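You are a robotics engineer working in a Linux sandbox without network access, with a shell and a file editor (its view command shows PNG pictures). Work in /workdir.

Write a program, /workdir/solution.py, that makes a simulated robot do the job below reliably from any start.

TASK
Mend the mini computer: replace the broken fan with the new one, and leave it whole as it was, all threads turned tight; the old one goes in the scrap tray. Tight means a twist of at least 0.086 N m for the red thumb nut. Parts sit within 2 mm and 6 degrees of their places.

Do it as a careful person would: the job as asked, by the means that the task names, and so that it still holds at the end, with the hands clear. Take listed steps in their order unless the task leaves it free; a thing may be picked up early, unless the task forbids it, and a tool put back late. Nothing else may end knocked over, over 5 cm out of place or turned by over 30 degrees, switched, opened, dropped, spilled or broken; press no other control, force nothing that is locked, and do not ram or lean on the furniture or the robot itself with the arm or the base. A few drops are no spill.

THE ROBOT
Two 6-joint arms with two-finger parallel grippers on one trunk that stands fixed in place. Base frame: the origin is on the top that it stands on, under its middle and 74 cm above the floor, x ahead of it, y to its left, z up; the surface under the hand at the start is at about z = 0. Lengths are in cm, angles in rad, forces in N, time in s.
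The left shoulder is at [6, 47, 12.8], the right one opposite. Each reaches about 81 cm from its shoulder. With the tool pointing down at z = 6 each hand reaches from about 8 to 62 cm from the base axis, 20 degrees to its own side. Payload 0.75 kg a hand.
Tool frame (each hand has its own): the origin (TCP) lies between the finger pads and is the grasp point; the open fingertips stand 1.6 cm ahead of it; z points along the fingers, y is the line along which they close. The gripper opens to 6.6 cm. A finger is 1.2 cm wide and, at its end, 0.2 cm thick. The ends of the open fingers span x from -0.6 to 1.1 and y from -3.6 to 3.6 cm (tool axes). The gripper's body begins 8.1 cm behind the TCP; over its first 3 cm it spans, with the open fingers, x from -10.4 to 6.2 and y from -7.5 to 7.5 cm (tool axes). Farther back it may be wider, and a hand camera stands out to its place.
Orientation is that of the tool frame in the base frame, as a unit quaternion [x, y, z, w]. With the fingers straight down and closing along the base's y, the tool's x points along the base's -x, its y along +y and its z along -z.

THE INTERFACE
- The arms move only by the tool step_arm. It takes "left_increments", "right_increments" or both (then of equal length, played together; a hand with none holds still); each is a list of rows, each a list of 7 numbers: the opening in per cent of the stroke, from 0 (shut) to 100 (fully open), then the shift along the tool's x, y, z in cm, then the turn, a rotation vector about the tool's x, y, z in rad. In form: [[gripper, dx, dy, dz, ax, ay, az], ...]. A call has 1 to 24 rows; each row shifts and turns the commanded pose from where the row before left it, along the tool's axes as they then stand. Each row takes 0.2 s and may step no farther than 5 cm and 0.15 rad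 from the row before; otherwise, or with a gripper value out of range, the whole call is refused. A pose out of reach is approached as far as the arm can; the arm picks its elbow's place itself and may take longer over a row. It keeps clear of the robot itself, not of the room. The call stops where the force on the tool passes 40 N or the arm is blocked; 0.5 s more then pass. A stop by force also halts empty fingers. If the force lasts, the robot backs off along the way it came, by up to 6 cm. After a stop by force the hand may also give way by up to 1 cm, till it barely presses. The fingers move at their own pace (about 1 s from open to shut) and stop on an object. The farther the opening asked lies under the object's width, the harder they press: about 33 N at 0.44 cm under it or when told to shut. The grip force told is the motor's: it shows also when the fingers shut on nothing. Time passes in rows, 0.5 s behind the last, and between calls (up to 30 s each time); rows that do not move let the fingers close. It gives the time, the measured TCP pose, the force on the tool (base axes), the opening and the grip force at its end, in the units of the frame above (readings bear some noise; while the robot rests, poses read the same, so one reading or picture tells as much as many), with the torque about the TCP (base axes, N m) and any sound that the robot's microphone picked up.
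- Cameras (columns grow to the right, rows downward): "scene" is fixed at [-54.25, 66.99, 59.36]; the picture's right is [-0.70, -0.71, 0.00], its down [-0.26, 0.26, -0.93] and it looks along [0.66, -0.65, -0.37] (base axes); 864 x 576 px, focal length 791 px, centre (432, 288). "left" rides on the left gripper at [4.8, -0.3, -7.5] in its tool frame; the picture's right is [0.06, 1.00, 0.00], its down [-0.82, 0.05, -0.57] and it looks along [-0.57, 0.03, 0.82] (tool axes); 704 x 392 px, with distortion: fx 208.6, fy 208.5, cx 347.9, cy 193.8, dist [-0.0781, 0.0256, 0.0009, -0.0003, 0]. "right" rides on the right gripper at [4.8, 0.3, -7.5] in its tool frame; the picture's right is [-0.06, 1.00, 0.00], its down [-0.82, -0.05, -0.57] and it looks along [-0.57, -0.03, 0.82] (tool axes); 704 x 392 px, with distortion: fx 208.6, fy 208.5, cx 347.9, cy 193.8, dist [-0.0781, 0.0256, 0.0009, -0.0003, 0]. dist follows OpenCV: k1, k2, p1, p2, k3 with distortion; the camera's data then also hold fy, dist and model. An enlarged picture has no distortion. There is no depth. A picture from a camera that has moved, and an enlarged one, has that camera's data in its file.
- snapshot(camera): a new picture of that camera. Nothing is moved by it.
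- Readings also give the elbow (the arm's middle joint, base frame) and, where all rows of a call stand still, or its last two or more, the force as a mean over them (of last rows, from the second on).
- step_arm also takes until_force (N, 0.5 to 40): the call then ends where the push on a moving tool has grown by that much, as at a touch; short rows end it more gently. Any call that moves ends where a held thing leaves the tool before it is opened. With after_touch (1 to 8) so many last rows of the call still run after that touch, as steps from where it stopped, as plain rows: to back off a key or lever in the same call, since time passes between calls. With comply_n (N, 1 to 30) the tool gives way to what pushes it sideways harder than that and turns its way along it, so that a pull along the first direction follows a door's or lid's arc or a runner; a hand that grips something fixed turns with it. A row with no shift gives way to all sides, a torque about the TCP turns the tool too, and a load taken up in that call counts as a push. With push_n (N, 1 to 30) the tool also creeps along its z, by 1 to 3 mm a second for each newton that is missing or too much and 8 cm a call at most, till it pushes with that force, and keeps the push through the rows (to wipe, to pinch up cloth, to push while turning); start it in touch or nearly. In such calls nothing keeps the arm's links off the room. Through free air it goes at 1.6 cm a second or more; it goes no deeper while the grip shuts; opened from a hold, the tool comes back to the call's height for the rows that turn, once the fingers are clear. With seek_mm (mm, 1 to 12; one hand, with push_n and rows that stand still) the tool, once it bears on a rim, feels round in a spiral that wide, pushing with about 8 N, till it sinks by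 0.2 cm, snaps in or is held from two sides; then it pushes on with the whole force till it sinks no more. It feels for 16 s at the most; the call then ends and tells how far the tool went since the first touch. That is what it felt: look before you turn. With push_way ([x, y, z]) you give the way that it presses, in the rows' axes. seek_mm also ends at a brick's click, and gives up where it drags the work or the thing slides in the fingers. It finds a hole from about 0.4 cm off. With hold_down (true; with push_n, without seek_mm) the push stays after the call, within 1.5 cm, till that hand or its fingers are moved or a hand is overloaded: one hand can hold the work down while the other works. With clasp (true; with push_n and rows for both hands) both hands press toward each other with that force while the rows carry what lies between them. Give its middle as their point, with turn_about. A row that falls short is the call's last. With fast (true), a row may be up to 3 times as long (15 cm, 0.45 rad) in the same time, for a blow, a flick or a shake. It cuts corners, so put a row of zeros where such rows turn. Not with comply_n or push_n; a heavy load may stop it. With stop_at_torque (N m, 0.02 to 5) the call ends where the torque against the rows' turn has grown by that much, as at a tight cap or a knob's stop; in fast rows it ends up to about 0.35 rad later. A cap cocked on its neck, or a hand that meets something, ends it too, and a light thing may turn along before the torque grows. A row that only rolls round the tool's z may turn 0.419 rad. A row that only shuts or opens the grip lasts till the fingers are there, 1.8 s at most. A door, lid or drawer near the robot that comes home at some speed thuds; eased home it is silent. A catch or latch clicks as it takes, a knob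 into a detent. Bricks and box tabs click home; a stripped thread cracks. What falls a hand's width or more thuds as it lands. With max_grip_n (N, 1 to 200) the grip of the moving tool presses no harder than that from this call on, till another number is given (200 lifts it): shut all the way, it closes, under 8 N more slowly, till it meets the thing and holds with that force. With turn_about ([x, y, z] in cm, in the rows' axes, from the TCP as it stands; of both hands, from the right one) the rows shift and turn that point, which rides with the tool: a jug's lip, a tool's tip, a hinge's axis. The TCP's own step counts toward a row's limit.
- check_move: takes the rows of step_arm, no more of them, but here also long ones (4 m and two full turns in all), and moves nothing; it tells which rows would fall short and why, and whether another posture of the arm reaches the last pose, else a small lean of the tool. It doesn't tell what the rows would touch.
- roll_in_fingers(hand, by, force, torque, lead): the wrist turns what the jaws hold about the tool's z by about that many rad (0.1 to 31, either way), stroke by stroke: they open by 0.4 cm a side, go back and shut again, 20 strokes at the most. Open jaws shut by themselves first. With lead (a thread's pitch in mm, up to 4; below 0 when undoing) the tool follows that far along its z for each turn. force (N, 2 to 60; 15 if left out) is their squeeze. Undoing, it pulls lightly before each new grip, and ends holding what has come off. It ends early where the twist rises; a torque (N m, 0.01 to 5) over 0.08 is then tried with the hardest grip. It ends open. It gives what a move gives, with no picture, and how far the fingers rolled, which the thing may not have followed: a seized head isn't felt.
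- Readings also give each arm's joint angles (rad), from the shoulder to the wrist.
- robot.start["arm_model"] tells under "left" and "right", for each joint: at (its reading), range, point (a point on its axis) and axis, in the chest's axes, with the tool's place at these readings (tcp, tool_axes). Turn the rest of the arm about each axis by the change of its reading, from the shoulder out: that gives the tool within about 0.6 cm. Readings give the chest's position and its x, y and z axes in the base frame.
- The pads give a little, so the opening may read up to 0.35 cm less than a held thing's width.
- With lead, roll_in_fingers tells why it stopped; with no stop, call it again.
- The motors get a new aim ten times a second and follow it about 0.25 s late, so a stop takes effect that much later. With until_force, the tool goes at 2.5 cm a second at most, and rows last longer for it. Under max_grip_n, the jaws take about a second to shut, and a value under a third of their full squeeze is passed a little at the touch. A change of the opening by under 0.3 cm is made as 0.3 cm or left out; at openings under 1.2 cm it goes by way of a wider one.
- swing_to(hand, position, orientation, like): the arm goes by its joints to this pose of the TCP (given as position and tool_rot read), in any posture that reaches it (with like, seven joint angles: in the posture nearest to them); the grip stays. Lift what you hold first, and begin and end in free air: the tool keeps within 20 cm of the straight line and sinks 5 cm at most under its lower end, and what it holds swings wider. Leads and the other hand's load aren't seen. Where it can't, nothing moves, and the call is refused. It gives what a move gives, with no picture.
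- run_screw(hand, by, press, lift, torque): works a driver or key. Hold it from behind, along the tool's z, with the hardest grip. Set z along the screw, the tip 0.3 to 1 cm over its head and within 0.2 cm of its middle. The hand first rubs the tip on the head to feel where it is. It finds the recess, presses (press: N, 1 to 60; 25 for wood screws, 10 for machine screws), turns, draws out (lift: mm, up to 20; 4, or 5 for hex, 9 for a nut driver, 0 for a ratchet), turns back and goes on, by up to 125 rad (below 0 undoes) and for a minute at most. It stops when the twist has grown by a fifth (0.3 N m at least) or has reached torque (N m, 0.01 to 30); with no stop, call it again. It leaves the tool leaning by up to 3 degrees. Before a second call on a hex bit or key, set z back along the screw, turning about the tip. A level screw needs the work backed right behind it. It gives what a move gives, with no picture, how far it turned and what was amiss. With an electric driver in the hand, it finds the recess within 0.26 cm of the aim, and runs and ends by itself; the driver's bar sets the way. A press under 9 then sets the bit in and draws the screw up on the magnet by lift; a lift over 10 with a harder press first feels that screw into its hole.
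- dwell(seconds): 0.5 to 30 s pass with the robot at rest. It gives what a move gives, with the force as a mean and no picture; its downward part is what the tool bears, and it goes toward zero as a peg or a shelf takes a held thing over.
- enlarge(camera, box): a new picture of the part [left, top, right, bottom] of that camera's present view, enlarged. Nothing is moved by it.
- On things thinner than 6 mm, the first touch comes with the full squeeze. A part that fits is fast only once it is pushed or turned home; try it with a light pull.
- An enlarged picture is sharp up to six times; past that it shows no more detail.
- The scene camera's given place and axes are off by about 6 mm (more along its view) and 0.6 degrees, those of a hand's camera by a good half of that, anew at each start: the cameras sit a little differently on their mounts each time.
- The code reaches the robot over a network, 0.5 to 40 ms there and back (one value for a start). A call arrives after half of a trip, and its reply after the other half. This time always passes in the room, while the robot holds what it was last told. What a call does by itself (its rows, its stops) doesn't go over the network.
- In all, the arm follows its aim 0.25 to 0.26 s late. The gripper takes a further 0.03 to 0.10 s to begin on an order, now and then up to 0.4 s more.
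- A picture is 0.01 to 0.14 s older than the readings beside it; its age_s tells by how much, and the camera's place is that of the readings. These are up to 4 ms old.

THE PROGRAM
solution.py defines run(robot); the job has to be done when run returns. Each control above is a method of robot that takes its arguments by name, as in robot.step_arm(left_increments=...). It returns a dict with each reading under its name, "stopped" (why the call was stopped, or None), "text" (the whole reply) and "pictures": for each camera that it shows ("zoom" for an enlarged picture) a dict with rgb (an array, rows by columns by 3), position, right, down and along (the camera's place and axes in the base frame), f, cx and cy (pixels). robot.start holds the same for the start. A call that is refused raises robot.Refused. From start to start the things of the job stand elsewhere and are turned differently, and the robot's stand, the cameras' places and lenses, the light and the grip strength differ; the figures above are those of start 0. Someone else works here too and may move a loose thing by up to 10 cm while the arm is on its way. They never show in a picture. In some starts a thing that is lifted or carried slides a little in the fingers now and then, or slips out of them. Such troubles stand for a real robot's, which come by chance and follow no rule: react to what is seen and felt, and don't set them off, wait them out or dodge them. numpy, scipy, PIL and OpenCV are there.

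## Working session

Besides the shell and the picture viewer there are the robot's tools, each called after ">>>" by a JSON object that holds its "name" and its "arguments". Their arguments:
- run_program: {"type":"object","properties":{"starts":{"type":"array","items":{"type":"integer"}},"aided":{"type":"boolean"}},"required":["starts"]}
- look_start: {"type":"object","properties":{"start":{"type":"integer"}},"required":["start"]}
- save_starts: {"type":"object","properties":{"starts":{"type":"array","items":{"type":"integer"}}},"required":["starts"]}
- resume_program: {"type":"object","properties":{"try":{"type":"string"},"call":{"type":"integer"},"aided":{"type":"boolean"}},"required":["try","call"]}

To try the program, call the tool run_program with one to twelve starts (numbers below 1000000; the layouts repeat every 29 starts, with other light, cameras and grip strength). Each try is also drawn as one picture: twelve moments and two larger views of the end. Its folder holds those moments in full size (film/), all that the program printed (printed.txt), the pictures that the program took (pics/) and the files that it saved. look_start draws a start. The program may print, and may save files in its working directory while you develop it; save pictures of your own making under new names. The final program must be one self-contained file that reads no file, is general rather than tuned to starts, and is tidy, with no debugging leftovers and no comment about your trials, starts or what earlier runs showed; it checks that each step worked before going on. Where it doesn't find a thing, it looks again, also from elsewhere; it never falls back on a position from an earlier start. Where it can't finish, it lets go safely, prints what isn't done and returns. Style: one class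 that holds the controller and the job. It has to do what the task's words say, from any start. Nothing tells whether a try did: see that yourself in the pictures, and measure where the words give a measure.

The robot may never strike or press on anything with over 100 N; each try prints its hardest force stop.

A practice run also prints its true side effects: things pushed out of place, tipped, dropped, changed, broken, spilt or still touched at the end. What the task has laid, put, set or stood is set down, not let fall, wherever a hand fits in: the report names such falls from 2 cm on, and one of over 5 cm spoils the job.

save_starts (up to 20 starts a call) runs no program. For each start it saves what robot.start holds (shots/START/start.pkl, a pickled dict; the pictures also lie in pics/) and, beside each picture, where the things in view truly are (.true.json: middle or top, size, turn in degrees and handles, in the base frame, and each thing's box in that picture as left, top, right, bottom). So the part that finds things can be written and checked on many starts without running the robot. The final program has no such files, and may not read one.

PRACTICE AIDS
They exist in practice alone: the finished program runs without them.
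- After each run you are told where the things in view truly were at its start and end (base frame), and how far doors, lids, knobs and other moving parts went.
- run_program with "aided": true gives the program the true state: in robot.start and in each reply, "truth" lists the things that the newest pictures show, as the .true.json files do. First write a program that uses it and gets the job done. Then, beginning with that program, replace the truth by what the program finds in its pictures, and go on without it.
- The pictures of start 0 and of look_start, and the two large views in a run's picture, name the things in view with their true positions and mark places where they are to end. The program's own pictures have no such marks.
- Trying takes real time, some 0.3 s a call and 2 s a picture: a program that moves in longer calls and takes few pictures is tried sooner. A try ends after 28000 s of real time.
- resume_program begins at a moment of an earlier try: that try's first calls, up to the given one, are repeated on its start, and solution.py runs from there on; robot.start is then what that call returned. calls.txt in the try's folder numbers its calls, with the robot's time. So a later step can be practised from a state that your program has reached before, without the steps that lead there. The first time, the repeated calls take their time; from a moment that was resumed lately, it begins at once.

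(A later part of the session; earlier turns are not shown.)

```bash
cd /workdir; sed -n 355,402p dev/geo.py; sed -n 1,55p dev/things.py
```

```text
        stencil = np.zeros((2 * size + 1, 2 * size + 1, 2), np.float32)
        np.add.at(stencil, (row, col), np.c_[ty * ty - tx * tx, -2 * tx * ty] / len(top))
        scores.append(cv2.matchTemplate(field, stencil, cv2.TM_CCORR))
    best, which = np.max(scores, 0), np.argmax(scores, 0)
    if model.hue is not None:
        share = cv2.blur((tinted(image, model.hue) * shown).astype(np.float32), (int(1.5 * size),) * 2)
        best *= np.minimum(share[size:-size, size:-size] / 0.15, 1)
    found = []
    for _ in range(count):
        row, col = np.unravel_index(best.argmax(), best.shape)
        if best[row, col] < 0.1:
            break
        found.append(frame @ level((col - steps) * cell, (row - steps) * cell, 0, yaws[which[row, col]]))
        cv2.circle(best, (int(col), int(row)), int(apart / cell), 0, -1)
    return found


def best_of(fits, enough=1.0):
    """The best of some (pose, share of edges), or the first whose share is more than enough."""
    best = (None, 0.0)
    for found in fits:
        if found[1] > best[1]:
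            best = found
        if best[1] > enough:
            break
    return best


def track(view, model, T, spread, reaches=(8, 5, 3, 2, 2), parts=None):
    """Fit a model, or only its first parts, starting from the pose T (camera frame)."""
    middle = level(0, 0, model.height)
    outline = np.vstack([showing(hiding(view, [apply(T, s) for s in solids]), part, T)
                         for part, solids in model.parts[:parts]])
    T, share = fit(view, moved(inv(middle), outline), T @ middle, spread, reaches)
    return T @ inv(middle), share


def locate(view, model, guess, reach, doubt):
    """Search a view for a model near a guess (base frame); doubt is that of the camera's tilt.

    Gives the best pose (camera frame) and its share of edges.
    """
    spread = (0.5, 0.5, 0.2 + 15 * doubt, doubt, doubt, 0.1)
    yaws = np.arange(-2, 3) * 0.06 if model.period else [0.0]
    rises = sorted(np.arange(-4, 5) * 0.45, key=abs)[:1 + 2 * int(1 + 45 * doubt)]
    rough = (track(view, model, inv(view.camera) @ place, spread, (8, 6, 4, 3, 2), 1) for rise in rises
             for place in matches(view, model, guess @ level(0, 0, rise), reach, yaws, model.cell, 2, 0.6))
    return best_of((track(view, model, T, spread) for T, share in rough if share > 0.4), 0.8)


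# ---------------------------------------------------------------- the things
# A model has parts, each an outline with the solids that can hide it; the first part is the one
# searched for, on a grid of that cell size.  period is the turn after which it looks the same.

HALF = 2.5                            # half the side of the fans, the filter and the guard
STUDS = np.array([(-2.0, -2.0, 0.0), (2.0, 2.0, 0.0)])
CASE_TOP, SINK_TOP, STUD_TOP = 3.97, 5.2, 8.8
NUT_RADIUS, NUT_HEIGHT = 0.8, 1.1
THREAD = 0.42                         # how far a nut rises before it is free
TIGHT = 0.086                         # the least twist of a tight nut, N m
TRAY_FLOOR = 0.4
CASE_WEIGHT = 11.0
LIGHT, HARDEST = 15, 200              # limits of the grip; the hardest limits nothing


def plate_outline(height, opening):
    return np.vstack([fourfold(line((HALF, -2.1, height), (HALF, 2.1, height), 30), ring(2, 2, height, 0.22, 16)),
                      ring(0, 0, height, opening, 100)])


CASE = rectangle(7.975, 6.47, CASE_TOP, 0.5, 55)
CASE_SOLID, STACK_SOLID = block(8, 6.5, 0, CASE_TOP), block(2.7, 2.7, 0, STUD_TOP)
SINK = np.vstack([moved(level(x, 0, 0), edge) for x in np.linspace(-2.53, 2.53, 15) for s in (1, -1) for edge in (
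    line((s * 0.083, -1.5, SINK_TOP), (s * 0.083, 1.5, SINK_TOP), 4),
    line((-0.05, s * 2.6, SINK_TOP), (0.05, s * 2.6, SINK_TOP), 2, (0, -s, 0)),
    line((-0.18, s * 2.59, 4.28), (0.18, s * 2.59, 4.28), 2, (0, s, 0)))])
GUARD = np.vstack([plate_outline(0.5, 2.18)] + [ring(0, 0, 0.33, r + s, n) for s in (-0.09, 0.09)
                                                for r, n in ((0.6, 16), (1.145, 28), (1.69, 40))])
FILTER = plate_outline(0.6, 2.285)
FAN = np.vstack([plate_outline(1.5, 2.28), ring(0, 0, 1.47, 0.905, 48), ring(0, 0, 1.47, 0.2, 12)])
BLADES = np.vstack([moved(level(0, 0, 0, k * 2 * np.pi / 7), line((1.15, -0.17, 1.33), (2.0, 0.085, 1.33), 12))
                    for k in range(7)])
NUT = np.vstack([ring(0, 0, NUT_HEIGHT - 0.02, 0.78, 48), ring(0, 0, NUT_HEIGHT - 0.02, 0.225, 16),
                 ring(0, 0, 0.02, 0.78, 40, side=1)])
LYING_NUT = np.vstack([moved(level(0, 0, NUT_RADIUS, turn), edge) for turn in (0, np.pi) for edge in (
    moved(pose((-NUT_HEIGHT / 2, 0, 0), (0, np.pi / 2, 0)), NUT), line((-0.45, 0.78, 0), (0.45, 0.78, 0), 10))])
TRAY = rectangle(5.45, 6.45, 2.75, 1.2, 40)
QUARTERS, TWELFTHS = np.arange(4) * np.pi / 2, np.arange(12) * np.pi / 6


def studs_above(height):
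    return [drum(x, y, 0.22, min(height, STUD_TOP), STUD_TOP) for x, y, _ in STUDS]


def new_shape(outline, solid, period, hue=None, cell=0.06, bite=0.0, yaws=QUARTERS, lying=False):
    """One way in which a thing rests.  The fingers take it from those yaws, their tips bite below its top."""
    return dict(parts=[(outline, [])], solid=solid, height=solid[:, 2].max(), width=np.ptp(solid[:, 1]).round(1),
                period=period, hue=hue, cell=cell, bite=bite, yaws=yaws, lying=lying)


def new_thing(name, *shapes, stud=None):
    """pose is where the thing lies loose, place where it sits in the computer's frame, and astray that it
    has to be looked for.  A plate is taken to bind on one stud, till it shows otherwise."""
```

```bash
cd /workdir; cat dev/job.py
```

```text
    # ------------------------------------------------------------ loose things
    def holds(self, arm, thing):
        return abs(self.width(arm) - thing.width + 0.1) < 0.35

    def close_on(self, arm, thing, where, force=HARDEST):
        """Shut the fingers on a thing that is at that pose."""
        hold = inv(self.tool(arm)) @ where
        self.jaws(arm, 0, max_grip_n=force)
        print('  shut', self.width(arm), self.now[arm.hand + '_finger_force'], (hold[:3, 3] * 10).round(1))  #D
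        if not self.holds(arm, thing):
            raise RuntimeError(f'the fingers missed the {thing.name}')
        hold[1, 3] = 0
        arm.held, arm.hold, thing.pose = thing, hold, None

    def let_go(self, arm):
        arm.held = None
        self.jaws(arm, min(self.width(arm) + 1.3, FULL_OPEN))

    def best_grip(self, arm, thing):
        """The tool's pose in the frame of a loose thing; that for a plate to be fitted suits the computer too."""
        if thing.stud is not None or thing is self.old_fan or arm is self.helper:
            return max((grip_on(thing, yaw) for yaw in thing.yaws),
                       key=lambda grip: self.ease(arm, thing.pose @ grip, thing))
        return max((grip_on(thing, yaw, thing.binding) for yaw in thing.yaws),
                   key=lambda grip: (self.ease(arm, thing.pose @ grip, thing) + (grip[:3, 0] @ thing.binding > 0)
                                     + self.ease(arm, self.pc @ self.seat(thing) @ grip)))

    def pick_up(self, arm, thing):
        self.jaws(arm, min(thing.width + 1.6, FULL_OPEN))
        self.travel(arm, level(0, 0, CLEAR - 2) @ thing.pose @ self.best_grip(arm, thing))
        self.see_loose(arm, thing, 3.0)
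        thing.pose = righted(thing.pose, thing.height)
        grip = self.best_grip(arm, thing)
        self.travel(arm, level(0, 0, 3.5) @ thing.pose @ grip)
        self.see_loose(arm, thing, 1.0)
        self.settle(arm, level(0, 0, 1.5) @ thing.pose @ grip, 0.3, 0.3)
        self.see_loose(arm, thing, 0.5)
        self.settle(arm, thing.pose @ grip, 0.12, 0.1, 16)
        self.close_on(arm, thing, thing.pose)
        self.rise(arm, self.aimed(arm)[2, 3] + 2.5)
        self.see_load(arm)

    def lay(self, arm, poses, but=None):
        """Set the held thing down at the easiest of those poses."""
        thing = arm.held
        spot = max(poses, key=lambda T: self.ease(arm, T @ inv(arm.hold), but))
        self.travel(arm, level(0, 0, 3.5) @ spot @ inv(arm.hold))
        with suppress(RuntimeError):
            self.see_load(arm)
        goal = spot @ inv(arm.hold)
        self.move(arm, level(0, 0, 1.5) @ goal, 0.7)
        self.settle(arm, level(0, 0, 1.2) @ goal, 0.3, 0.3)
        self.move(arm, level(0, 0, -0.4) @ goal, 0.15)
        for _ in range(3):
            if (self.tool(arm) - goal)[2, 3] > 0.25:
                self.dip(arm, 0.4)
        print('  down', (twist(inv(spot) @ self.tool(arm) @ arm.hold) * MM).round(1), self.lift(arm))  #D
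        if (self.tool(arm) - goal)[2, 3] > 0.6 or not self.holds(arm, thing):
            self.fixtures.append((spot, block(3, 3, 0, 2)))
            raise RuntimeError(f'the {thing.name} did not get down to its spot')
        vars(thing).update(thing.shapes[0], pose=flat(spot, spot[2, 3] * (not thing.lying)))
        self.let_go(arm)
        self.rise(arm, spot[2, 3] + 6)

    def set_down(self, arm, shared=False):
        """Stand the held thing on a free spot of the table.  A nut that is held on its side is tipped,
        the camera underneath, so far that it falls onto its end."""
        thing, spot = arm.held, self.free_spot(shared)
        if not thing.lying:
            return self.lay(arm, [spot @ level(0, 0, 0, yaw) for yaw in TWELFTHS])
        tipped = pose(turn=(0, -0.87, 0)) @ level(NUT_HEIGHT / 2, 0, 0, np.pi * (arm.hold[0, 0] > 0))
        self.lay(arm, [spot @ level(0, 0, 0, self.bearing(arm, spot) + side * turn) @ tipped
                       for side in (1, -1) for turn in (1.1, 1.4, 1.7, 2.0)])

    def arm_for(self, spot, rather):
        """That arm if it reaches the spot, else the nearer one."""
        return min(self.arms, key=lambda arm: max(self.distance(arm, spot), 56.5) - 0.5 * (arm is rather))

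    def fetch(self, arm, thing):
        """Get a loose thing into that hand, by way of the other one if that has it or alone reaches it."""
        other = self.other(arm)
        if thing.pose is not None and self.arm_for(thing.pose, arm) is other:
            self.pick_up(other, thing)
        if other.held is thing:
            self.set_down(other, shared=True)
        if arm.held is not thing:
            self.pick_up(arm, thing)

    # ------------------------------------------------------------ holding the computer down
    def plan_hold(self, plate):
        """Choose the worker's grip on a plate together with the point, bearing and roll at which the helper
        presses on the case: clear of everything, and so that a pull on the plate cannot tip the case."""
        spots = np.array([(x, y, CASE_TOP) for x, y in product(np.arange(-4.8, 4.9, 0.6), repeat=2)
                          if max(abs(x), abs(y)) > 3.5])
        edge = CASE_SOLID.max(0)[:2]
        pull = np.min([((CASE_WEIGHT + HOLD_FORCE) * edge - s * HOLD_FORCE * spots[:, :2])
                       / (edge - s * plate.binding[:2]) for s in (1, -1)], (0, 2))
        spots, pull = apply(self.pc, spots[pull > 20]), pull[pull > 20]
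        grips = [grip_on(plate, yaw, plate.binding) for yaw in QUARTERS]
        tools = [self.pc @ plate.place @ grip for grip in grips]
        swept = [np.vstack([solid, solid - (0, 0, 8)]) for solid in hand_solids(5.5)]
        hand, best = hand_points(0), (-np.inf,)
        doubt = 0.07 * np.linalg.norm(hand - (PAD, 0, TIP), axis=1)
        for spin, roll in product(np.arange(-0.8, 0.81, 0.2), (0, 0.5, -0.5)):
            bearing = self.bearing(self.helper, self.pc) + spin
            path = np.array([apply(pressing((0, 0, 0), bearing, roll, back), hand) for back in (0, 0.4, 1)])
            fixed = np.array([self.room_over_case(path + spot, doubt > 0.35) for spot in spots])
            for k, (grip, tool) in product(np.nonzero(fixed > 0.2)[0], zip(grips, tools)):
                bound = 0.5 * min(pull[k], 28) + 0.05 * pull[k] - abs(spin) - abs(roll) + self.ease(self.worker, tool)
                if bound + 10 * min(fixed[k], 0.8) + 1.5 > best[0]:
                    gap = min(fixed[k], (room(path + spots[k], [(tool, solid) for solid in swept]) - doubt).min())
                    merit = bound + 10 * min(gap, 0.8) + min(gap, 1.5)
                    if merit > best[0]:
                        best = (merit, grip, spots[k], bearing, roll)
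                        note = (apply(inv(self.pc), spots[k]).round(1), 'spin', round(spin, 1), 'roll', roll, 'gap', round(gap, 2), 'fixed', fixed[k].round(2), 'pull', pull[k].round(1), round(yaw_of(grip @ DOWN), 2), round(self.roll_for(self.worker, tool), 2))  #D
        if len(best) == 1:
            raise RuntimeError('there is no room to hold the computer down')
        print('  plan', *note)  #D
        return best[1:]

    def room_over_case(self, points, body):
        """The room that points of the pressing hand have; only those of its body must clear the case.
        Whatever stands behind the computer is given a wide berth."""
        case, *others = self.obstacles()
        behind = apply(self.pc, CASE_SOLID)[:, 0].max() + 2 + 0.5 * points[..., 2] - points[..., 0]
        return min(room(points[:, body], [case]).min(), room(points, others).min(), room(points, MAST).min() - 4,
                   behind.min())

    def hold_down(self, *press):
        """Press on the case with the helper's shut fingers, the wrist bent back to keep the hand low."""
        arm, point, outset = self.helper, press[0], pressing(*press, 1)
        wrist = pose(apply(outset, WRIST))
        self.jaws(arm, 0, max_grip_n=8)
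        self.cross(arm, level(*wrist[:2, 3], 19, self.bearing(arm, wrist)) @ DOWN)
        arm.parked, self.way_back = False, [arm.aim]
        self.swing(arm, self.aim_for(arm, outset, np.r_[arm.aim[:3], 0, -0.8, 0]))
        for back in (0.6, 0.2):
            self.way_back.append(arm.aim)
            self.move(arm, pressing(*press, back), 1.0)
        self.settle(arm, pressing(*press, 0.15), 0.25, 0.3)
        self.way_back.append(arm.aim)
        goal, force = level(0, 0, -0.4) @ pressing(*press, 0), 0.0
        self.move(arm, goal, 0.3)
        for _ in range(14):
            goal[:2, 3] -= 0.7 * (apply(self.tool(arm), (TIP_NEAR, 0, TIP)) - point)[:2]
            force += np.clip(HOLD_FORCE - self.lift(arm), 2, 5)
            q = self.aim_for(arm, goal)
            self.glide(arm, q - force * give(arm, q, point)[0], 3)
            print('  press', (apply(self.tool(arm), (TIP_NEAR, 0, TIP)) - point).round(2), self.now[arm.hand + '_ft_force'], self.lift(arm))  #D
            if self.lift(arm) > HOLD_FORCE - 1.5 or np.linalg.norm(self.now[arm.hand + '_ft_force']) > HOLD_FORCE + 1.5:
                return
        raise RuntimeError('the computer is not held down')

    def let_up(self):
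        while len(self.way_back) > 1:
            self.glide(self.helper, self.way_back.pop(), 10)
        if self.way_back:
            self.swing(self.helper, self.way_back[0])
            self.way_back = []

    # ------------------------------------------------------------ on the studs
    def on_studs(self, thing, height):
        """A thing's place at that height.  A plate is kept a little lower at the stud on which it binds,
        so that it binds there alone."""
        if thing.stud is not None:
            return level(*thing.stud[:2], height)
        tip = 0.028 * np.clip((height - self.seat(thing)[2, 3]) / 0.8, 0, 1)
        pivot = thing.binding + (0, 0, thing.height / 2)
        return pose(pivot + (0, 0, height), tip * np.cross(UP, thing.binding) / np.hypot(2, 2)) @ pose(-pivot)

    def see_both(self):
        """Where the thing in the worker's hand is in the computer's frame, from one picture of both."""
        arm = self.worker
        view = self.see_computer(arm, case_only=arm.held.place is not None)
        self.see_load(arm, view)
        return inv(arm.mount @ view.computer) @ arm.hold

    def take_plate(self, plate, grip):
        """Grip the top plate on the studs."""
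        arm = self.worker
        self.jaws(arm, FULL_OPEN)
        self.travel(arm, level(0, 0, STUD_TOP + 1 - plate.place[2, 3]) @ self.pc @ plate.place @ grip)
        self.see_plate(arm, plate, 1.5)
        self.move(arm, level(0, 0, 0.8) @ self.pc @ plate.place @ grip, 0.5)
        self.settle(arm, level(0, 0, 0.5) @ self.pc @ plate.place @ grip, 0.2, 0.2)
        self.see_plate(arm, plate)
        self.settle(arm, self.pc @ plate.place @ grip, 0.1, 0.07, 16)
        self.close_on(arm, plate, self.pc @ plate.place)

    def slide(self, plate, end, most):
        """Work the held plate along the studs to a height, step by step, steering it by sight.
        Tells whether it got there with that force at most and without lifting the case."""
        arm, plate.place = self.worker, self.see_both()
        rest, first, tipped, seat = self.pc, arm.hold, False, self.seat(plate)[2, 3]
        way, fix, pull = np.sign(end - seat - 0.1), np.zeros(6), 0.0
        for _ in range(40):
            height = max(apply(plate.place, plate.binding)[2] + 0.4 * way, seat - 0.15)
            goal = self.pc @ self.on_studs(plate, height) @ inv(arm.hold)
            q = self.aim_for(arm, nudge(goal, fix))
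            turns, soft = give(arm, q, apply(self.pc, plate.binding + (0, 0, height)))
            self.shake(arm, q + turns * pull, 0.5, 8)
            miss = twist(inv(goal) @ self.tool(arm))
            fix -= miss * (0.5, 0.5, 0, 0.5, 0.5, 0.5)
            print('  torques', ((arm.aim - self.joints(arm)) * STIFFNESS).round(1), 'lever', (turns * STIFFNESS).round(2), self.now.get(arm.hand + '_mean force'), self.now[arm.hand + '_wrist_torque'], 'fix', (fix * MM).round(1))  #D
            pull, before = min(pull + miss[2] / soft, 4.5 / soft), arm.hold
            plate.place = self.see_both()
            print('  slide', round(pull, 1), 'lift', self.lift(arm), 'studs', apply(plate.place, STUDS)[:, 2].round(2), (twist(plate.place) * MM).round(1), 'miss', (miss * MM).round(1), 'pivot', (twist(inv(first) @ arm.hold) * MM).round(1), 'case', (twist(inv(rest) @ self.pc) * MM).round(1))  #D
            if way * (end - apply(plate.place, STUDS)[:, 2].min()) < 0.04:
                return True
            # Where the plate keeps tipping in the fingers, the other stud holds it back.
            if way * (inv(before) @ arm.hold)[2, :3] @ plate.binding > 0.05:
                if tipped:
                    plate.binding = -plate.binding
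                    raise RuntimeError(f'the {plate.name} binds on the other stud')
                tipped, pull = True, np.clip(pull, -6, 6)
            elif tilt_of(inv(first) @ arm.hold) > 0.17:
                raise RuntimeError(f'the {plate.name} has tipped in the fingers')
            lifted = tilt_of(inv(rest) @ self.pc) > 0.03 or (self.pc - rest)[2, 3] > 0.3
            if lifted or max(-way * self.lift(arm), way * pull / 1.7) > most:
                break
        return False

    def lift_off(self, plate):
        """Draw the top plate off the studs; where it sits tight, the helper holds the computer down."""
        grip, *press = self.plan_hold(plate)
        self.take_plate(plate, grip)
        if plate is self.old_fan or not self.slide(plate, STUD_TOP + 0.3, 7):
            self.relax(self.worker)
            self.hold_down(*press)
            if not self.slide(plate, STUD_TOP + 0.3, 32):
                raise RuntimeError(f'the {plate.name} does not come off')
        plate.place = None
        self.rise(self.worker, CLEAR)
        self.let_up()

    def put_on(self, thing):
        """Bring the held thing over the studs and let their tips into it, hunting about where it is blocked."""
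        arm = self.worker
        holes, depth = (STUDS, 0.06) if thing.stud is None else (np.zeros((1, 3)), 0.15)
        if thing.stud is not None:
            arm.hold = arm.hold @ level(0, 0, 0, yaw_of(self.pc @ inv(arm.hold) @ DOWN) - self.bearing(arm, self.pc))

        def tool_at(height):
            return self.pc @ self.on_studs(thing, height) @ inv(arm.hold)
        self.travel(arm, tool_at(STUD_TOP + 3) @ pose((-3.5, 0, 0)))
        self.see_computer(arm, 1.5)
        for outward, sideways in HUNT:
            self.move(arm, self.drawn_in(arm, tool_at(STUD_TOP + 1.2)), 0.7)
            self.settle(arm, tool_at(STUD_TOP + 0.7), 0.15, 0.25)
            self.see_both()
            aside = pose(apply(level(0, 0, 0, self.bearing(arm, self.pc)), (outward, sideways, 0)))
            q = self.aim_for(arm, aside @ tool_at(STUD_TOP)) + arm.offset
            q[1] += 0.45 / forward(arm, q)[1][2, 1]
            self.settle(arm, forward(arm, q)[0], 0.06, 0.2, 20)
            self.dip(arm, 1.3)
            self.shake(arm, self.lowered(arm, -0.3), 0.5, 8)
            place = self.see_both()
            off = apply(place, holes) - apply(self.on_studs(thing, STUD_TOP), holes)
            print('  dipped', (off * 10).round(1).tolist(), self.lift(arm))  #D
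            if off[:, 2].min() < -depth and np.hypot(off[:, 0], off[:, 1]).max() < 0.15:
                thing.place = place
                return
        raise RuntimeError(f'the {thing.name} does not go onto the studs')

    # ------------------------------------------------------------ the nuts
    def over_nut(self, nut, roll, above=0.0):
        """The tool's pose in line with a nut on its stud, the wrist rolled to that angle."""
        goal = self.pc @ level(*nut.stud[:2], nut.place[2, 3] + above) @ grip_on(nut, 0) @ pose((PAD, 0, 0))
        return goal @ level(0, 0, 0, self.aim_for(self.worker, goal)[5] - roll)

    def approach_nut(self, nut):
        arm = self.worker
        arm.held = None
        self.jaws(arm, nut.width + 1.3)
        self.travel(arm, self.over_nut(nut, 0, 2.5))
        self.see_computer(arm, 1.5)
        self.settle(arm, self.over_nut(nut, 0, 1.4), 0.25, 0.3)

    def take_nut(self, nut, roll, force):
        """Grip a nut on its stud with the wrist rolled to that angle.  Gives its height over its seat."""
        arm = self.worker
        self.roll(arm, roll)
        rise = self.see_nut(arm, nut)
        goal = self.over_nut(nut, roll)
        miss = twist(inv(goal) @ self.tool(arm))
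        if np.hypot(*miss[:2]) > 0.09 or abs(miss[2]) > 0.18:
            self.settle(arm, goal, 0.1, 0.18)
        self.close_on(arm, nut, self.pc @ nut.place, force)
        return rise

    def unscrew(self, nut):
        """Undo a nut stroke by stroke.  Once it stands at the thread's end, a light pull tells if it is free."""
        arm, rise = self.worker, 0.0
        self.approach_nut(nut)
        for stroke in range(14):
            last, rise = rise, self.take_nut(nut, -ROLL, LIGHT if stroke else HARDEST)
            self.roll(arm, ROLL)
            if rise > THREAD - 0.04 or THREAD - 0.12 < rise < last + 0.035:
                before = self.tool(arm)[2, 3]
                self.dip(arm, -1.6)
                print('  pull', round(self.tool(arm)[2, 3] - before, 2), self.lift(arm))  #D
                if self.tool(arm)[2, 3] - before > max(0.25, -0.07 * self.lift(arm)):
                    nut.place = None
                    self.rise(arm, CLEAR)
                    self.see_load(arm)
                    return
                self.dip(arm, 1.6)
            self.let_go(arm)
        raise RuntimeError('a thumb nut does not come off')

    def run_down(self, nut):
        """Spin a nut down its thread with a light grip till it is near its seat."""
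        arm = self.worker
        for _ in range(12):
            if self.take_nut(nut, ROLL, LIGHT) < 0.11:
                return self.let_go(arm)
            self.dip(arm, 0.4)
            self.roll(arm, -ROLL)
            self.dip(arm, -0.4)
            self.let_go(arm)
        raise RuntimeError('a thumb nut does not go down its thread')

    def turn_on(self, angle):
        """Roll the worker's wrist the tightening way.  Gives the torque against it, friction included."""
        arm = self.worker
        self.play(arm, [arm.aim - angle * np.eye(6)[5]] * 2)
        return -forward(arm, self.joints(arm))[0][:3, 2] @ self.now[arm.hand + '_wrist_torque']

    def tighten(self, nut):
        """Turn a nut that is near its seat in small steps till its twist is well over what is asked."""
        arm = self.worker
        self.roll(arm, ROLL)
        friction = np.mean([self.turn_on(0.12) for _ in range(10)][1:])
        print('  friction', round(friction, 3))  #D
        for _ in range(4):
            self.take_nut(nut, ROLL, HARDEST)
            twists, tight = [0.0], False
            while arm.aim[5] > 0.25 - ROLL and not tight:
                twists.append(self.turn_on(0.08 if twists[-1] > 0.05 else 0.25) - friction)
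                tight = np.mean(twists[-2:]) > 1.9 * TIGHT or min(twists[-7:]) > 1.2 * TIGHT
            print('  twists', np.round(twists, 2), self.width(arm))  #D
            self.let_go(arm)
            if tight and self.see_nut(arm, nut) < 0.16:
                print(f'Thumb nut tightened to about {np.mean(twists[-2:]):.2f} N m.')
                return
            if tight:
                self.unscrew(nut)
                raise RuntimeError('a thumb nut had jammed above its seat')
        raise RuntimeError('a thumb nut does not get tight')

    # ------------------------------------------------------------ the steps
    def survey(self):
        if self.pc is None:
            self.find_computer()
        for arm in (self.helper, self.worker):
            if arm.pc is None:
                self.gauge(arm)
        self.align_arms()
        self.pc = self.worker.pc
        self.choose_worker()
        self.align_scene()
        for thing in (self.tray, self.new_fan):
            if thing.pose is None:
                self.find(self.helper, thing)

    def take_off(self, thing):
        """Take the top thing off the studs and stand it on the table."""
        if thing.place is not None:
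            (self.lift_off if thing.stud is None else self.unscrew)(thing)
            self.set_down(self.worker)

    def scrap(self, fan):
        """Take the fan off the studs and lay it in the tray."""
        def inside():
            return fan.pose is not None and (np.abs(apply(inv(self.tray.pose), fan.pose[:3, 3])) < (2.7, 3.7, 1.3)).all()
        if inside():
            return
        if fan.place is not None:
            self.lift_off(fan)
        arm = self.arm_for(self.tray.pose, self.worker)
        self.fetch(arm, fan)
        self.travel(arm, level(*self.tray.pose[:2, 3], 22, self.bearing(arm, self.tray.pose)) @ level(3.5, 0, 0) @ DOWN)
        self.see_loose(arm, self.tray, 3.0)
        turn = yaw_of(inv(arm.hold) @ DOWN)
        self.lay(arm, [flat(self.tray.pose, TRAY_FLOOR) @ level(0, 0, 0, yaw - turn) for yaw in (0, np.pi)], self.tray)
        self.rise(arm, 20)
        self.see_loose(arm, fan, 1.0)
        self.see_loose(arm, self.tray, 1.0)
        if not inside():
            raise RuntimeError(f'the {fan.name} is not in the tray')

    def fit_plate(self, plate):
        arm, seat = self.worker, self.seat(plate)
        if plate.place is None:
            self.fetch(arm, plate)
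            self.put_on(plate)
        else:
            self.take_plate(plate, max((grip_on(plate, yaw, plate.binding) for yaw in QUARTERS),
                                       key=lambda grip: self.ease(arm, self.pc @ plate.place @ grip)))
        if not self.slide(plate, seat[2, 3], 32) and apply(plate.place, STUDS)[:, 2].min() > STUD_TOP - 0.15:
            plate.place = None
            raise RuntimeError(f'the {plate.name} does not go down the studs')
        self.relax(arm)
        self.let_go(arm)
        self.rise(arm, 11)
        self.see_plate(arm, plate)
        off = apply(plate.place, STUDS) - apply(seat, STUDS)
        if np.abs(off).max() > 0.14:
            plate.binding = STUDS[off[:, 2].argmax()] if np.ptp(off[:, 2]) > 0.1 else plate.binding
            raise RuntimeError(f'the {plate.name} is not home')
        plate.place = seat

    def screw_on(self, nut):
        arm = self.worker
        if nut.place is None:
            self.fetch(arm, nut)
            self.put_on(nut)
            self.relax(arm)
            self.let_go(arm)
        self.approach_nut(nut)
        try:
            self.run_down(nut)
        except RuntimeError as trouble:       # as when the nut meets its seat in the middle of a stroke
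            print('Trouble:', trouble)
            if nut.place is None or self.lost:
                raise
            self.approach_nut(nut)
        self.tighten(nut)

    def withdraw(self):
        for arm in self.arms:
            self.park(arm)

    # ------------------------------------------------------------ the job
    def free_hands(self):
        """Stop all pushing, let go of what sits on the studs, note what has slipped out, and rise."""
        for arm in (self.worker, self.helper):
            if arm is self.helper:
                self.let_up()
            if arm.parked:
                continue
            thing = arm.held
            self.relax(arm)
            if thing is None or thing.place is not None:
                self.let_go(arm)
            elif not self.holds(arm, thing):
                thing.pose, thing.astray = flat(self.tool(arm) @ arm.hold), True
                self.let_go(arm)
            self.rise(arm, CLEAR)

    def regain(self):
        """After a step went wrong: free the hands, look for what has been moved or dropped, and stand on
        the table what lies on its side or on the computer."""
        self.free_hands()
        if self.lost:
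            self.find_computer()
        for thing in self.things:
            if thing.astray:
                self.find(self.arm_for(thing.pose, self.worker), thing)
        for arm in self.arms:
            if arm.held is not None:
                self.set_down(arm, shared=arm is self.helper or arm.held is self.old_fan)
        for thing in self.things:
            if thing.pose is not None and (thing.lying or thing.pose[2, 3] > CASE_TOP - 1):
                arm = self.arm_for(thing.pose, self.worker)
                self.pick_up(arm, thing)
                self.set_down(arm, shared=arm is self.helper)

    def attempt(self, step, things):
        """Do a step, trying again from wherever a failed try has left things.  Tells whether it is done."""
        for tries in range(8):
            try:
                if tries:
                    self.regain()
                step(*things)
                return True
            except (RuntimeError, self.robot.Refused) as trouble:
                print('Trouble:', trouble)
                fail(self, trouble)  #D
        return False

    def give_up(self):
        """Set down what the hands hold and take them away."""
        with suppress(RuntimeError, self.robot.Refused):
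            self.free_hands()
        for arm in self.arms:
            with suppress(RuntimeError, self.robot.Refused):
                if arm.held is not None:
                    self.set_down(arm, shared=arm is self.helper)
                self.park(arm)

    def mend(self):
        first, second = self.nuts
        steps = [('find the things', self.survey),
                 ('undo the first nut', self.take_off, first),
                 ('undo the second nut', self.take_off, second),
                 ('take off the guard', self.take_off, self.guard),
                 ('take off the filter', self.take_off, self.filter),
                 ('scrap the broken fan', self.scrap, self.old_fan),
                 ('fit the new fan', self.fit_plate, self.new_fan),
                 ('fit the filter', self.fit_plate, self.filter),
                 ('fit the guard', self.fit_plate, self.guard),
                 ('screw on the first nut', self.screw_on, first),
                 ('screw on the second nut', self.screw_on, second),
                 ('withdraw the hands', self.withdraw)]
        for done, (_, step, *things) in enumerate(steps):
            if not begin(self, done, steps[done][0]): continue  #D
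            if not self.attempt(step, things):
                self.give_up()
                print('Not done:', '; '.join(name for name, *_ in steps[done:]))
                return
        print('The computer is mended.')


def run(robot):
    Mender(robot).mend()
```

```bash
cd /workdir; cat dev/see.py dev/harness.py dev/mk.py dev/sl.py dev/sub.py
```

```text
    # ------------------------------------------------------------ cameras
    def look(self, eye, points=None):
        """A picture of a hand's or the scene's camera, enlarged around the given points if there are any."""
        if points is None:
            pic = self.robot.snapshot(camera=eye.hand)['pictures'][eye.hand]
            eye.lens = {key: value for key, value in pic.items() if key != 'rgb'}
            eye.size = np.array(np.shape(pic['rgb'])[1::-1])
        if eye is self.scene:
            turn = Rotation.from_matrix(np.transpose([eye.lens[axis] for axis in ('right', 'down', 'along')]))
            camera, fingers = pose(eye.lens['position']) @ eye.turn @ pose(turn=turn.as_rotvec()), []
        else:
            camera = self.tool(eye) @ eye.mount
            fingers = [apply(inv(eye.mount), solid) for solid in finger_solids(self.width(eye))]
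        if points is not None:
            u = project(eye.lens, apply(inv(camera), points))
            low, high = np.clip(u.min(0), 0, eye.size - 40), np.clip(u.max(0), 40, eye.size)
            half = eye.size * np.clip(((high - low) / eye.size).max(), 0.19, 0.7) / 2
            middle = np.clip((low + high) / 2, half, eye.size - half)
            box = [int(v) for v in (*(middle - half), *(middle + half))]
            pic = self.robot.enlarge(camera=eye.hand, box=box)['pictures']['zoom']
        return view_of(pic, camera, fingers)

    def past_load(self, eye, view):
        return hiding(view, [apply(inv(eye.mount) @ eye.hold, eye.held.solid)]) if eye.held else view

    def find_mount(self, arm):
        """Measure from the open fingers where the camera sits on the hand, against another background
        if need be."""
        self.jaws(arm, FULL_OPEN)
        outline, spread = finger_outline(self.width(arm)), (0.4, 0.4, 0.4, 0.003, 0.003, 0.006)
        for roll in (arm.aim[5], 1.2, -1.2, 2.4):
            self.roll(arm, roll)
            arm.mount = MOUNTS[arm.hand]
            for points, step in ((None, 0.55), (apply(self.tool(arm), block(1.5, 3.9, 0, 2.2)), 0.2)):
                view = view_of(self.look(arm, points).pic, None)
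                T, share = best_of(fit(view, outline, inv(pose(shift) @ arm.mount), spread, (12, 9, 6, 4, 3, 2, 2))
                                   for shift in product((0, -step, step), repeat=3))
                arm.mount = inv(T) if share else arm.mount
            print('mount', arm.hand, arm.mount[:3, 3].round(2), np.degrees(turn_of(inv(arm.mount) @ MOUNTS[arm.hand])).round(2), share)  #D
            keep(view, 'mount', T=inv(arm.mount), items=[(outline, inv(arm.mount))])  #D
            if share > 0.8:
                return
        raise RuntimeError(f'the {arm.hand} fingers are not to be seen')

    def gauge(self, arm):
        """Find the errors of an arm's joint readings by looking at the computer from several sides."""
        sightings, arm.doubt = [], 0.08
        for height, side, roll, lean in ((19, 0, 0, 0), (15, 0, 0, 0), (16, 4, -0.8, 0), (16, -4, 0.8, 0),
                                         (12, 0, 1.5, 0), (12, 0, -2.0, 0), (15, 0, 0, 0.6)):
            if lean and arm is self.worker:
                continue
            self.travel(arm, self.over_computer(arm, height, side, roll, lean))
            if not sightings:
                self.find_mount(arm)
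            view = self.see_computer(arm, 1.2 if sightings else 6.0)
            sightings.append((self.joints(arm), arm.mount @ view.computer))
            self.pc, misfit = self.fit_offsets(arm, sightings)
            arm.doubt = 0.02
        if misfit > 2.5:
            raise RuntimeError(f'the views of the {arm.hand} camera do not agree')
        arm.doubt, arm.pc = 0.01, self.pc

    def over_computer(self, arm, height, side, roll, lean):
        """A tool pose that points at the computer's top, leaning at least as far as the arm's reach needs."""
        middle = level(*self.pc[:2, 3], 8, self.bearing(arm, self.pc))
        for tilt in np.arange(lean, 1.0, 0.05):
            goal = middle @ pose(turn=(0, -tilt, 0)) @ level(abs(side) / 2, side, height - 8 + 4 * tilt, roll) @ DOWN
            if not self.excess(arm, goal).any():
                break
        return goal

    def fit_offsets(self, arm, sightings):
        """Fit the joints' offsets so that all sightings show the computer level and at one place.
        Gives that pose, and the mean misfit in units of the sightings' scatter."""
        top, last = level(0, 0, 7.0), yaw_of(self.pc)

        def seen(offset):
            tops = [forward(arm, q + offset)[0] @ T @ top for q, T in sightings]
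            return np.array([(*T[:2, 3], last + wrap(yaw_of(T) - last), T[2, 3] - top[2, 3], *T[:2, 2]) for T in tops])

        def misses(offset):
            found, q = seen(offset), sightings[0][0]
            found[:, :3] -= found[:, :3].mean(0)
            tip = (forward(arm, q + offset)[0] - forward(arm, q)[0])[:3, 3]
            return np.r_[offset / 0.07, tip / 0.7, (found / (0.04, 0.04, 0.004, 0.05, 0.005, 0.005)).ravel()]
        result = least_squares(misses, arm.offset, loss='soft_l1')
        arm.offset = result.x
        x, y, yaw = np.median(seen(arm.offset)[:, :3], 0)
        print('  offsets', np.degrees(arm.offset).round(2), np.abs(result.fun[9:]).mean().round(2))  #D
        return level(x, y, 0, yaw), np.abs(result.fun[9:]).mean()

    def align_arms(self):
        """Correct each arm's turn about its shoulder, which its own views cannot show, so that both
        arms see the computer at one place."""
        left, right = self.arms
        lever = 30.0
        sweeps = [np.r_[np.cross(UP, arm.pc[:3, 3] - arm.shoulder)[:2], lever] for arm in self.arms]
        gap = np.r_[(right.pc - left.pc)[:2, 3], lever * wrap(yaw_of(right.pc) - yaw_of(left.pc))]
        for arm, turn in zip(self.arms, np.linalg.lstsq(np.c_[sweeps[0], -sweeps[1]], gap, rcond=None)[0]):
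            arm.offset[0] += turn * arm.axes[0, 2]
            arm.pc = level(*arm.shoulder, turn) @ pose(-arm.shoulder) @ arm.pc
            print('  aligned', arm.hand, np.degrees(turn).round(2), arm.pc[:2, 3], np.degrees(yaw_of(arm.pc)).round(2))  #D

    def align_scene(self):
        """Correct the scene camera's direction by where it shows the computer."""
        self.withdraw()
        seen = self.scan(self.scene, self.computer(True), self.computer(), yaw_of(self.pc))
        if seen is not None:
            shown, true = (apply(T, (0, 0, self.stack_top())) - self.scene.lens['position'] for T in (seen, self.pc))
            self.scene.turn = pose(turn=np.cross(shown, true) / (shown @ true)) @ self.scene.turn
            print('  scene', np.degrees(turn_of(self.scene.turn)))  #D

    # ------------------------------------------------------------ the computer as it now is
    def seat(self, thing):
        """Where a thing belongs in the computer's frame."""
        below = [] if thing is self.old_fan or thing is self.new_fan else [self.new_fan, self.filter, self.guard]
        seat = level(0, 0, SINK_TOP + sum(plate.height for plate in takewhile(lambda plate: plate is not thing, below)))
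        return seat if thing.stud is None else seat @ pose(thing.stud)

    def plates(self):
        """The plates that are on the studs, from the bottom up."""
        return [thing for thing in self.things if thing.place is not None and thing.stud is None]

    def stack_top(self):
        return max([SINK_TOP] + [plate.place[2, 3] + plate.height for plate in self.plates()])

    def computer(self, case_only=False):
        """The model of the computer with all that is on it."""
        plates, top = self.plates(), self.stack_top()
        tall = studs_above(top) + [apply(nut.place, nut.solid) for nut in self.nuts if nut.place is not None]
        model = SimpleNamespace(height=CASE_TOP, parts=[(CASE, tall + [block(2.85, 2.85, CASE_TOP, top)])], cell=0.1,
                                hue=None, period=np.pi, solid=CASE_SOLID, lying=False, shapes=[{}])
        if not plates:
            model.parts.append((SINK, tall))
        elif not case_only:
            model.height, model.cell = top, plates[-1].cell
            model.parts.insert(0, (moved(plates[-1].place, plates[-1].parts[0][0]), tall))
        return model

    # ------------------------------------------------------------ searching
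    def scan(self, eye, outer, model, last, heights=(0.0,)):
        """Search a camera's whole picture for the outer model resting at one of the heights, and check
        likely places against the full one.  Gives the pose whose yaw is nearest to the last, or None."""
        view = self.past_load(eye, self.look(eye))
        keep(view, 'scan')  #D
        cell = 2.2 * outer.cell
        yaws = np.arange(0, outer.period + 0.01, 1.5 * cell / outer.solid[:, 0].max())
        for height in heights:
            guesses = [guess for guess in matches(view, outer, level(18, 0, height), 42, yaws, cell, 10, 2.0)
                       if self.could_lie(model, guess)]
            for guess in guesses[:3]:
                found = self.confirm(eye, model, guess)
                if found is not None:
                    turn = wrap(yaw_of(found) - last, model.period) if model.period else 0.0
                    return level(*found[:3, 3], last + turn)
        return None

    def could_lie(self, model, guess):
        """Whether a place is neither in the air nor taken by another thing."""
        if not any(model is thing for thing in self.things) or model is self.tray:
            return True
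        taken = [(thing.pose if thing.place is None else self.pc @ thing.place, thing.solid) for thing in self.things
                 if thing is not model and thing is not self.tray and (thing.pose is not None or thing.place is not None)]
        ground = CASE_SOLID if guess[2, 3] < SINK_TOP else STACK_SOLID
        return (room(apply(guess, (0, 0, 0.4)), taken + MAST) > 0.3
                and (guess[2, 3] < 1 or room(guess[:3, 3], [(self.pc, ground)]) < 0.5))

    def confirm(self, eye, model, guess):
        """Check a guess in an enlarged picture, for each way in which the thing may rest.
        Gives the level pose at the guess's height that lies on the line of sight, or None."""
        view = self.past_load(eye, self.look(eye, apply(guess, model.solid * 1.2 + np.sign(model.solid))))
        for shape in model.shapes:
            vars(model).update(shape)
            T, share = best_of((locate(view, model, guess @ level(0, 0, 0, turn), 1.0, eye.doubt)
                                for turn in (np.arange(12) * np.pi / 12 if model.lying else [0])), 0.9)
            keep(view, 'scan', T=T, items=[(p, T) for p, _ in model.parts] if T is not None else [])  #D
            print('  scan', eye.hand, len(VIEWS) - 1, getattr(model, 'name', 'pc'), model.lying, guess[:3, 3], round(share, 2))  #D
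            if share > 0.65:
                top = apply(view.camera @ T, (0, 0, model.height))
                sight = top - view.camera[:3, 3]
                top += sight * (guess[2, 3] + model.height - top[2]) / sight[2]
                return level(*top[:2], guess[2, 3], yaw_of(view.camera @ T))
        return None

    def search(self, arm, last, *wanted):
        """Look from one place after another: around the last known pose, then all over the table."""
        places = []
        if last is not None:
            over = level(*last[:2, 3], 21, self.bearing(arm, last))
            places = [(arm, over @ level(ahead, side, 0) @ DOWN) for ahead, side in ((3, 0), (-6, 4), (10, -4))]
        places.append((self.scene, None))
        places += [(eye, level(x, 0.35 * eye.shoulder[1], 30) @ DOWN) for x in (24, 10, 37) for eye in self.arms]
        for eye, goal in places:
            if goal is None:
                self.withdraw()
            else:
                self.travel(eye, goal)
            found = self.scan(eye, *wanted)
            if found is not None:
                return found
        return None

    def find_computer(self):
        last = -1.73 if self.pc is None else yaw_of(self.pc)
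        found = self.search(self.worker, self.pc, self.computer(True), self.computer(), last)
        if found is None:
            raise RuntimeError('the computer is not to be seen')
        self.pc, self.lost = found, False
        self.choose_worker()

    def choose_worker(self):
        self.worker, self.helper = sorted(self.arms, key=lambda arm: max(
            self.distance(arm, self.pc @ pose(stud)) for stud in STUDS))

    def find(self, arm, thing):
        """Search for a loose thing, which may have been moved, or have fallen on the table or the computer."""
        last, heights = (0.0, [0.0]) if thing.pose is None else (yaw_of(thing.pose), [0.0, CASE_TOP, self.stack_top()])
        found = self.search(arm, thing.pose, SimpleNamespace(**thing.shapes[0]), thing, last, heights)
        if found is None:
            raise RuntimeError(f'the {thing.name} is not to be seen')
        thing.pose, thing.astray = found, False
        place = inv(self.pc) @ found
        if found[2, 3] > CASE_TOP and np.hypot(*(place - self.seat(thing))[:2, 3]) < 0.8:
            thing.pose, thing.place = None, place

    # ------------------------------------------------------------ measuring
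    def see_computer(self, arm, reach=0.8, case_only=False):
        """Measure where the computer is, which should be within reach of where it was."""
        view = self.look(arm, apply(self.pc, np.vstack([block(3 + reach, 3 + reach, 6, 9), block(5, 5, 4, 4)])))
        model, bare = self.computer(case_only), self.past_load(arm, view)
        T, share = track(bare, model, inv(view.camera) @ righted(self.pc, model.height),
                         (0.3, 0.3, 0.3, arm.doubt, arm.doubt, 0.05), (10, 8, 5, 3, 2, 2))
        if share < 0.8:
            print('  tracking', share)  #D
            T, share = best_of([(T, share), locate(bare, model, flat(self.pc), reach, arm.doubt)])
        keep(bare, 'pc', T=T, items=[(p, T) for p, _ in model.parts] if share else [])  #D
        if share < 0.6:
            self.lost = True
            raise RuntimeError('the computer is not where it was')
        self.pc, view.computer = view.camera @ T, T
        print(' pc', len(VIEWS) - 1, round(share, 2), apply(self.pc, (0, 0, 7.8)), np.degrees([yaw_of(self.pc), tilt_of(self.pc)]))  #D
        return view

    def past_studs(self, view, plate, place):
        return hiding(view, [apply(view.computer, stud) for stud in studs_above(place[2, 3] + plate.height)])

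    def see_plate(self, arm, plate, reach=0.8):
        """Measure how the top plate sits on the studs; it may have sunk or tipped since it was last seen."""
        view = self.see_computer(arm, reach, True)
        across = np.array([1, -1, 0]) / np.sqrt(2)
        guesses = [plate.place] + [
            level(0, 0, height, yaw_of(plate.place)) @ pose(turn=tip * across) for tip in (0, 0.1, -0.1, 0.2, -0.2)
            for height in np.arange(self.seat(plate)[2, 3], STUD_TOP + 0.5, 0.3)]
        T, share = best_of((track(self.past_studs(view, plate, guess), plate, view.computer @ guess,
                                  (0.2, 0.2, 0.2, 0.05, 0.05, 0.05)) for guess in guesses), 0.85)
        keep(view, 'plate', T=T, items=[(plate.parts[0][0], T)] if share else [])  #D
        if share < 0.65:
            plate.pose, plate.place, plate.astray = flat(self.pc @ plate.place), None, True
            raise RuntimeError(f'the {plate.name} is not on the studs')
        plate.place = inv(view.computer) @ T
        print(' plate', len(VIEWS) - 1, round(share, 2), (twist(inv(self.seat(plate)) @ plate.place) * MM).round(1))  #D

    def see_nut(self, arm, nut):
        """Measure how far a nut on its stud stands above its seat."""
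        view, (x, y, seat) = self.see_computer(arm), self.seat(nut)[:3, 3]
        T, share = best_of((fit(view, NUT, view.computer @ level(x, y, height), (0.04, 0.04, 0.3, 0.002, 0.002, 0.002))
                            for height in (nut.place[2, 3], *(seat + np.arange(0, 0.9, 0.2)))), 0.75)
        print('  nut', (inv(view.computer @ level(x, y, seat)) @ T)[:3, 3] if share else None, round(share, 2))  #D
        if share < 0.5:
            nut.pose, nut.place, nut.astray = flat(self.pc @ nut.place), None, True
            raise RuntimeError('a thumb nut is not on its stud')
        nut.place = level(x, y, (inv(view.computer) @ T)[2, 3])
        return nut.place[2, 3] - seat

    def see_load(self, arm, view=None):
        """Measure how the held thing lies in the fingers, where it may have slid."""
        thing = arm.held
        if not self.holds(arm, thing):
            raise RuntimeError(f'the {thing.name} has slipped from the fingers')
        view = view or self.look(arm, apply(self.tool(arm) @ arm.hold, block(3.2, 3.2, 0, 1.5)))
        if thing.place is not None:
            view = self.past_studs(view, thing, thing.place)
        middle = pose((PAD, 0, TIP - thing.bite / 2))
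        guesses = (inv(arm.mount) @ middle @ pose((x, 0, z), (0, turn, 0)) @ inv(middle) @ arm.hold
                   for turn, x, z in product((0, 0.1, -0.1, 0.25, -0.25), (0, 0.3, -0.3, 0.6, -0.6), (0, 0.3)))
        T, share = best_of((track(view, thing, guess, (0.2, 0.2, 0.2, 0.06, 0.06, 0.02), (8, 6, 4, 3, 2, 2))
                            for guess in guesses), 0.8)
        keep(view, 'load', T=T, items=[(thing.parts[0][0], T)] if share else [])  #D
        if share < 0.6:
            raise RuntimeError(f'the {thing.name} is not to be seen in the fingers')
        print(' load', len(VIEWS) - 1, round(share, 2), (twist(inv(arm.hold) @ arm.mount @ T) * MM).round(1))  #D
        arm.hold = arm.mount @ T

    def see_loose(self, arm, thing, reach):
        """Measure where a loose thing lies, which should be within reach of where it was.  The new fan's
        blades tell its four sides apart."""
        half = max(thing.solid[:, :2].max() + reach + 0.5, 3.5)
        view = self.past_load(arm, self.look(arm, apply(thing.pose, block(half, half, 0, thing.height))))
        T, share = locate(view, thing, thing.pose, reach, arm.doubt)
        keep(view, 'loose', T=T, items=[(thing.parts[0][0], T)] if T is not None else [])  #D
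        print(' loose', len(VIEWS) - 1, round(share, 2), (twist(inv(thing.pose) @ view.camera @ T) * MM).round(1) if share else '')  #D
        if share < 0.6:
            thing.astray = True
            raise RuntimeError(f'the {thing.name} is not where it was')
        if thing is self.new_fan:
            T = max((T @ level(0, 0, 0, turn) for turn in QUARTERS),
                    key=lambda turned: fit(view, BLADES, turned, np.full(6, 0.001), (3, 2))[1])
        thing.pose = view.camera @ T

import pickle,base64,zlib,traceback,time
np.set_printoptions(precision=3,suppress=True,linewidth=220)
MM=np.array([10,10,10,57.3,57.3,57.3])
_print=print; BRIEF=[]
def print(*a,**k):
    t=' '.join(map(str,a))
    with open('log.txt','a') as f: f.write(t+'\n')
    if t.startswith(('Trouble','Thumb','The comp','Not done','stopped','Traceback','CUT','SWING','CK end')): _print(CUR[0],t[:900])
CUR=[0]
class Counter:
    def __init__(s,robot,n): s.r=robot; s.n=n; s.start=robot.start; s.Refused=robot.Refused; s.truth=robot.start.get('truth')
    def __getattr__(s,name):
        f=getattr(s.r,name)
        def g(**k):
            r=f(**k); s.n+=1
            if 'truth' in r: s.truth=r['truth']
            for l in r['text'].split('\n'):
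                if 'sound' in l or 'heard' in l: print('SOUND',s.n,l)
            return r
        return g
class Stop(Exception): pass
CK={}; VIEWS=[]; T0=time.time(); FAILS=[]
def ck(m,name):
    d={k:v for k,v in vars(m).items() if k!='robot' and not callable(v)}
    d['now']={k:v for k,v in d['now'].items() if k!='pictures'}
    CK[name]=(m.robot.n,pickle.dumps(d)); print('CK',name,'call',m.robot.n,'t',m.now['t'],'real',round(time.time()-T0),flush=True)
def keep(view,tag,**k):
    VIEWS.append(dict(tag=str(len(VIEWS)),kind=tag,pic={a:b for a,b in view.pic.items() if a!='rgb'},png=cv2.imencode('.png',view.rgb)[1],camera=view.camera,free=cv2.imencode('.png',view.free)[1],**k))
def begin(m,k,name):
    if k<getattr(m,'step',0): return False
    m.step=CUR[0]=k; print('=====',k,name); ck(m,str(k))
    if k>=UNTIL: raise Stop()
    return True
def fail(m,trouble):
    FAILS.append(trouble); print('FAIL at call',m.robot.n,' < '.join(f'{f.name}:{f.lineno}' for f in traceback.extract_tb(trouble.__traceback__)[::-1]))
    ck(m,f'f{len(FAILS)}')
    if len(FAILS)>=MAXFAIL: raise Stop()
def say(m,tag,hand='left'):
    print(tag,'|',' | '.join(l for l in m.now['text'].split('\n') if not l.startswith(('right_' if hand=='left' else 'left_','chest',hand+'_elbow',hand+' joints'))))
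def exp(m): m.mend()
def run(robot):
    if STATE:
        m=Mender.__new__(Mender); m.__dict__.update(pickle.loads(zlib.decompress(base64.b64decode(STATE[1])))); m.robot=Counter(robot,STATE[0])
    else: m=Mender(Counter(robot,0))
    try: exp(m)
    except Stop: print('stopped')
    except Exception as e: print('Traceback',repr(e)[:200]); print(' ',traceback.format_exc())
    ck(m,'end')
    pickle.dump(CK,open('ck.pkl','wb')); pickle.dump(VIEWS,open('views.pkl','wb'))
"""usage: [UNTIL=k] [MAXFAIL=n] [EXP=x.py] mk.py [run checkpoint] | mk.py final  -> solution.py"""
import sys,base64,zlib,pickle,os
src=''.join(open('/workdir/dev/'+p+'.py').read() for p in('geo','things','ctl','see','job'))
if sys.argv[1:]==['final']:
    src=''.join(l for l in src.splitlines(True) if not l.rstrip().endswith('#D'))
else:
    state=None
    if len(sys.argv)>1:
        ck=pickle.load(open(f'/workdir/runs/{sys.argv[1]}/ck.pkl','rb'))
        if len(sys.argv)==2: print({k:v[0] for k,v in ck.items()}); sys.exit()
        n,blob=ck[sys.argv[2]]; state=(n,base64.b64encode(zlib.compress(blob)).decode()); print('resume at call',n)
    E=os.environ.get
    src+=f"\nSTATE={state!r}\nUNTIL={E('UNTIL',99)}\nMAXFAIL={E('MAXFAIL',4)}\n"+open('/workdir/dev/harness.py').read()
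    if E('EXP'): src+=open('/workdir/dev/'+E('EXP')).read()
compile(src,'solution.py','exec')
open('/workdir/solution.py','w').write(src)
"""usage: sl.py run step.. -> compact log of these steps"""
import sys,re
st=None
for l in open(f'/workdir/runs/{sys.argv[1]}/log.txt'):
    if l.startswith('====='): st=l.split()[1]
    if st in sys.argv[2:]:
        if l.startswith((' pc',' load','CK','  settle',' loose','  scan','  torques','  press','FAIL')) : continue
        l=re.sub(r'\s+',' ',l).replace('[ ','[').replace(' ]',']').replace('-0. ','0 ').replace(' 0. ',' 0 ')
        if l.startswith(' slide'):
            l=re.sub(r'\] \[(\S+) (\S+) \S+ ',r'] xy[\1 \2] r[',l,count=1); l=l.replace(' slide ','s').replace('studs ','').replace('lift ','L')
            l=re.sub(r'miss \[\S+ \S+ (\S+) [^\]]*\]',r'mz \1',l); l=re.sub(r'pivot \[\S+ \S+ \S+ (\S+ \S+) \S+\]',r'pv[\1]',l); l=re.sub(r'case \[\S+ \S+ (\S+ \S+ \S+) \S+\]',r'c[\1]',l)
        print(l[:170])
def sub(f,a,b):
    f='/workdir/dev/'+f+'.py'; s=open(f).read(); assert s.count(a)==1,(f,s.count(a),a); open(f,'w').write(s.replace(a,b))
def between(f,a,b,new):
    f='/workdir/dev/'+f+'.py'; s=open(f).read(); i=s.index(a); j=s.index(b,i) if b else len(s); open(f,'w').write(s[:i]+new+s[j:])
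```

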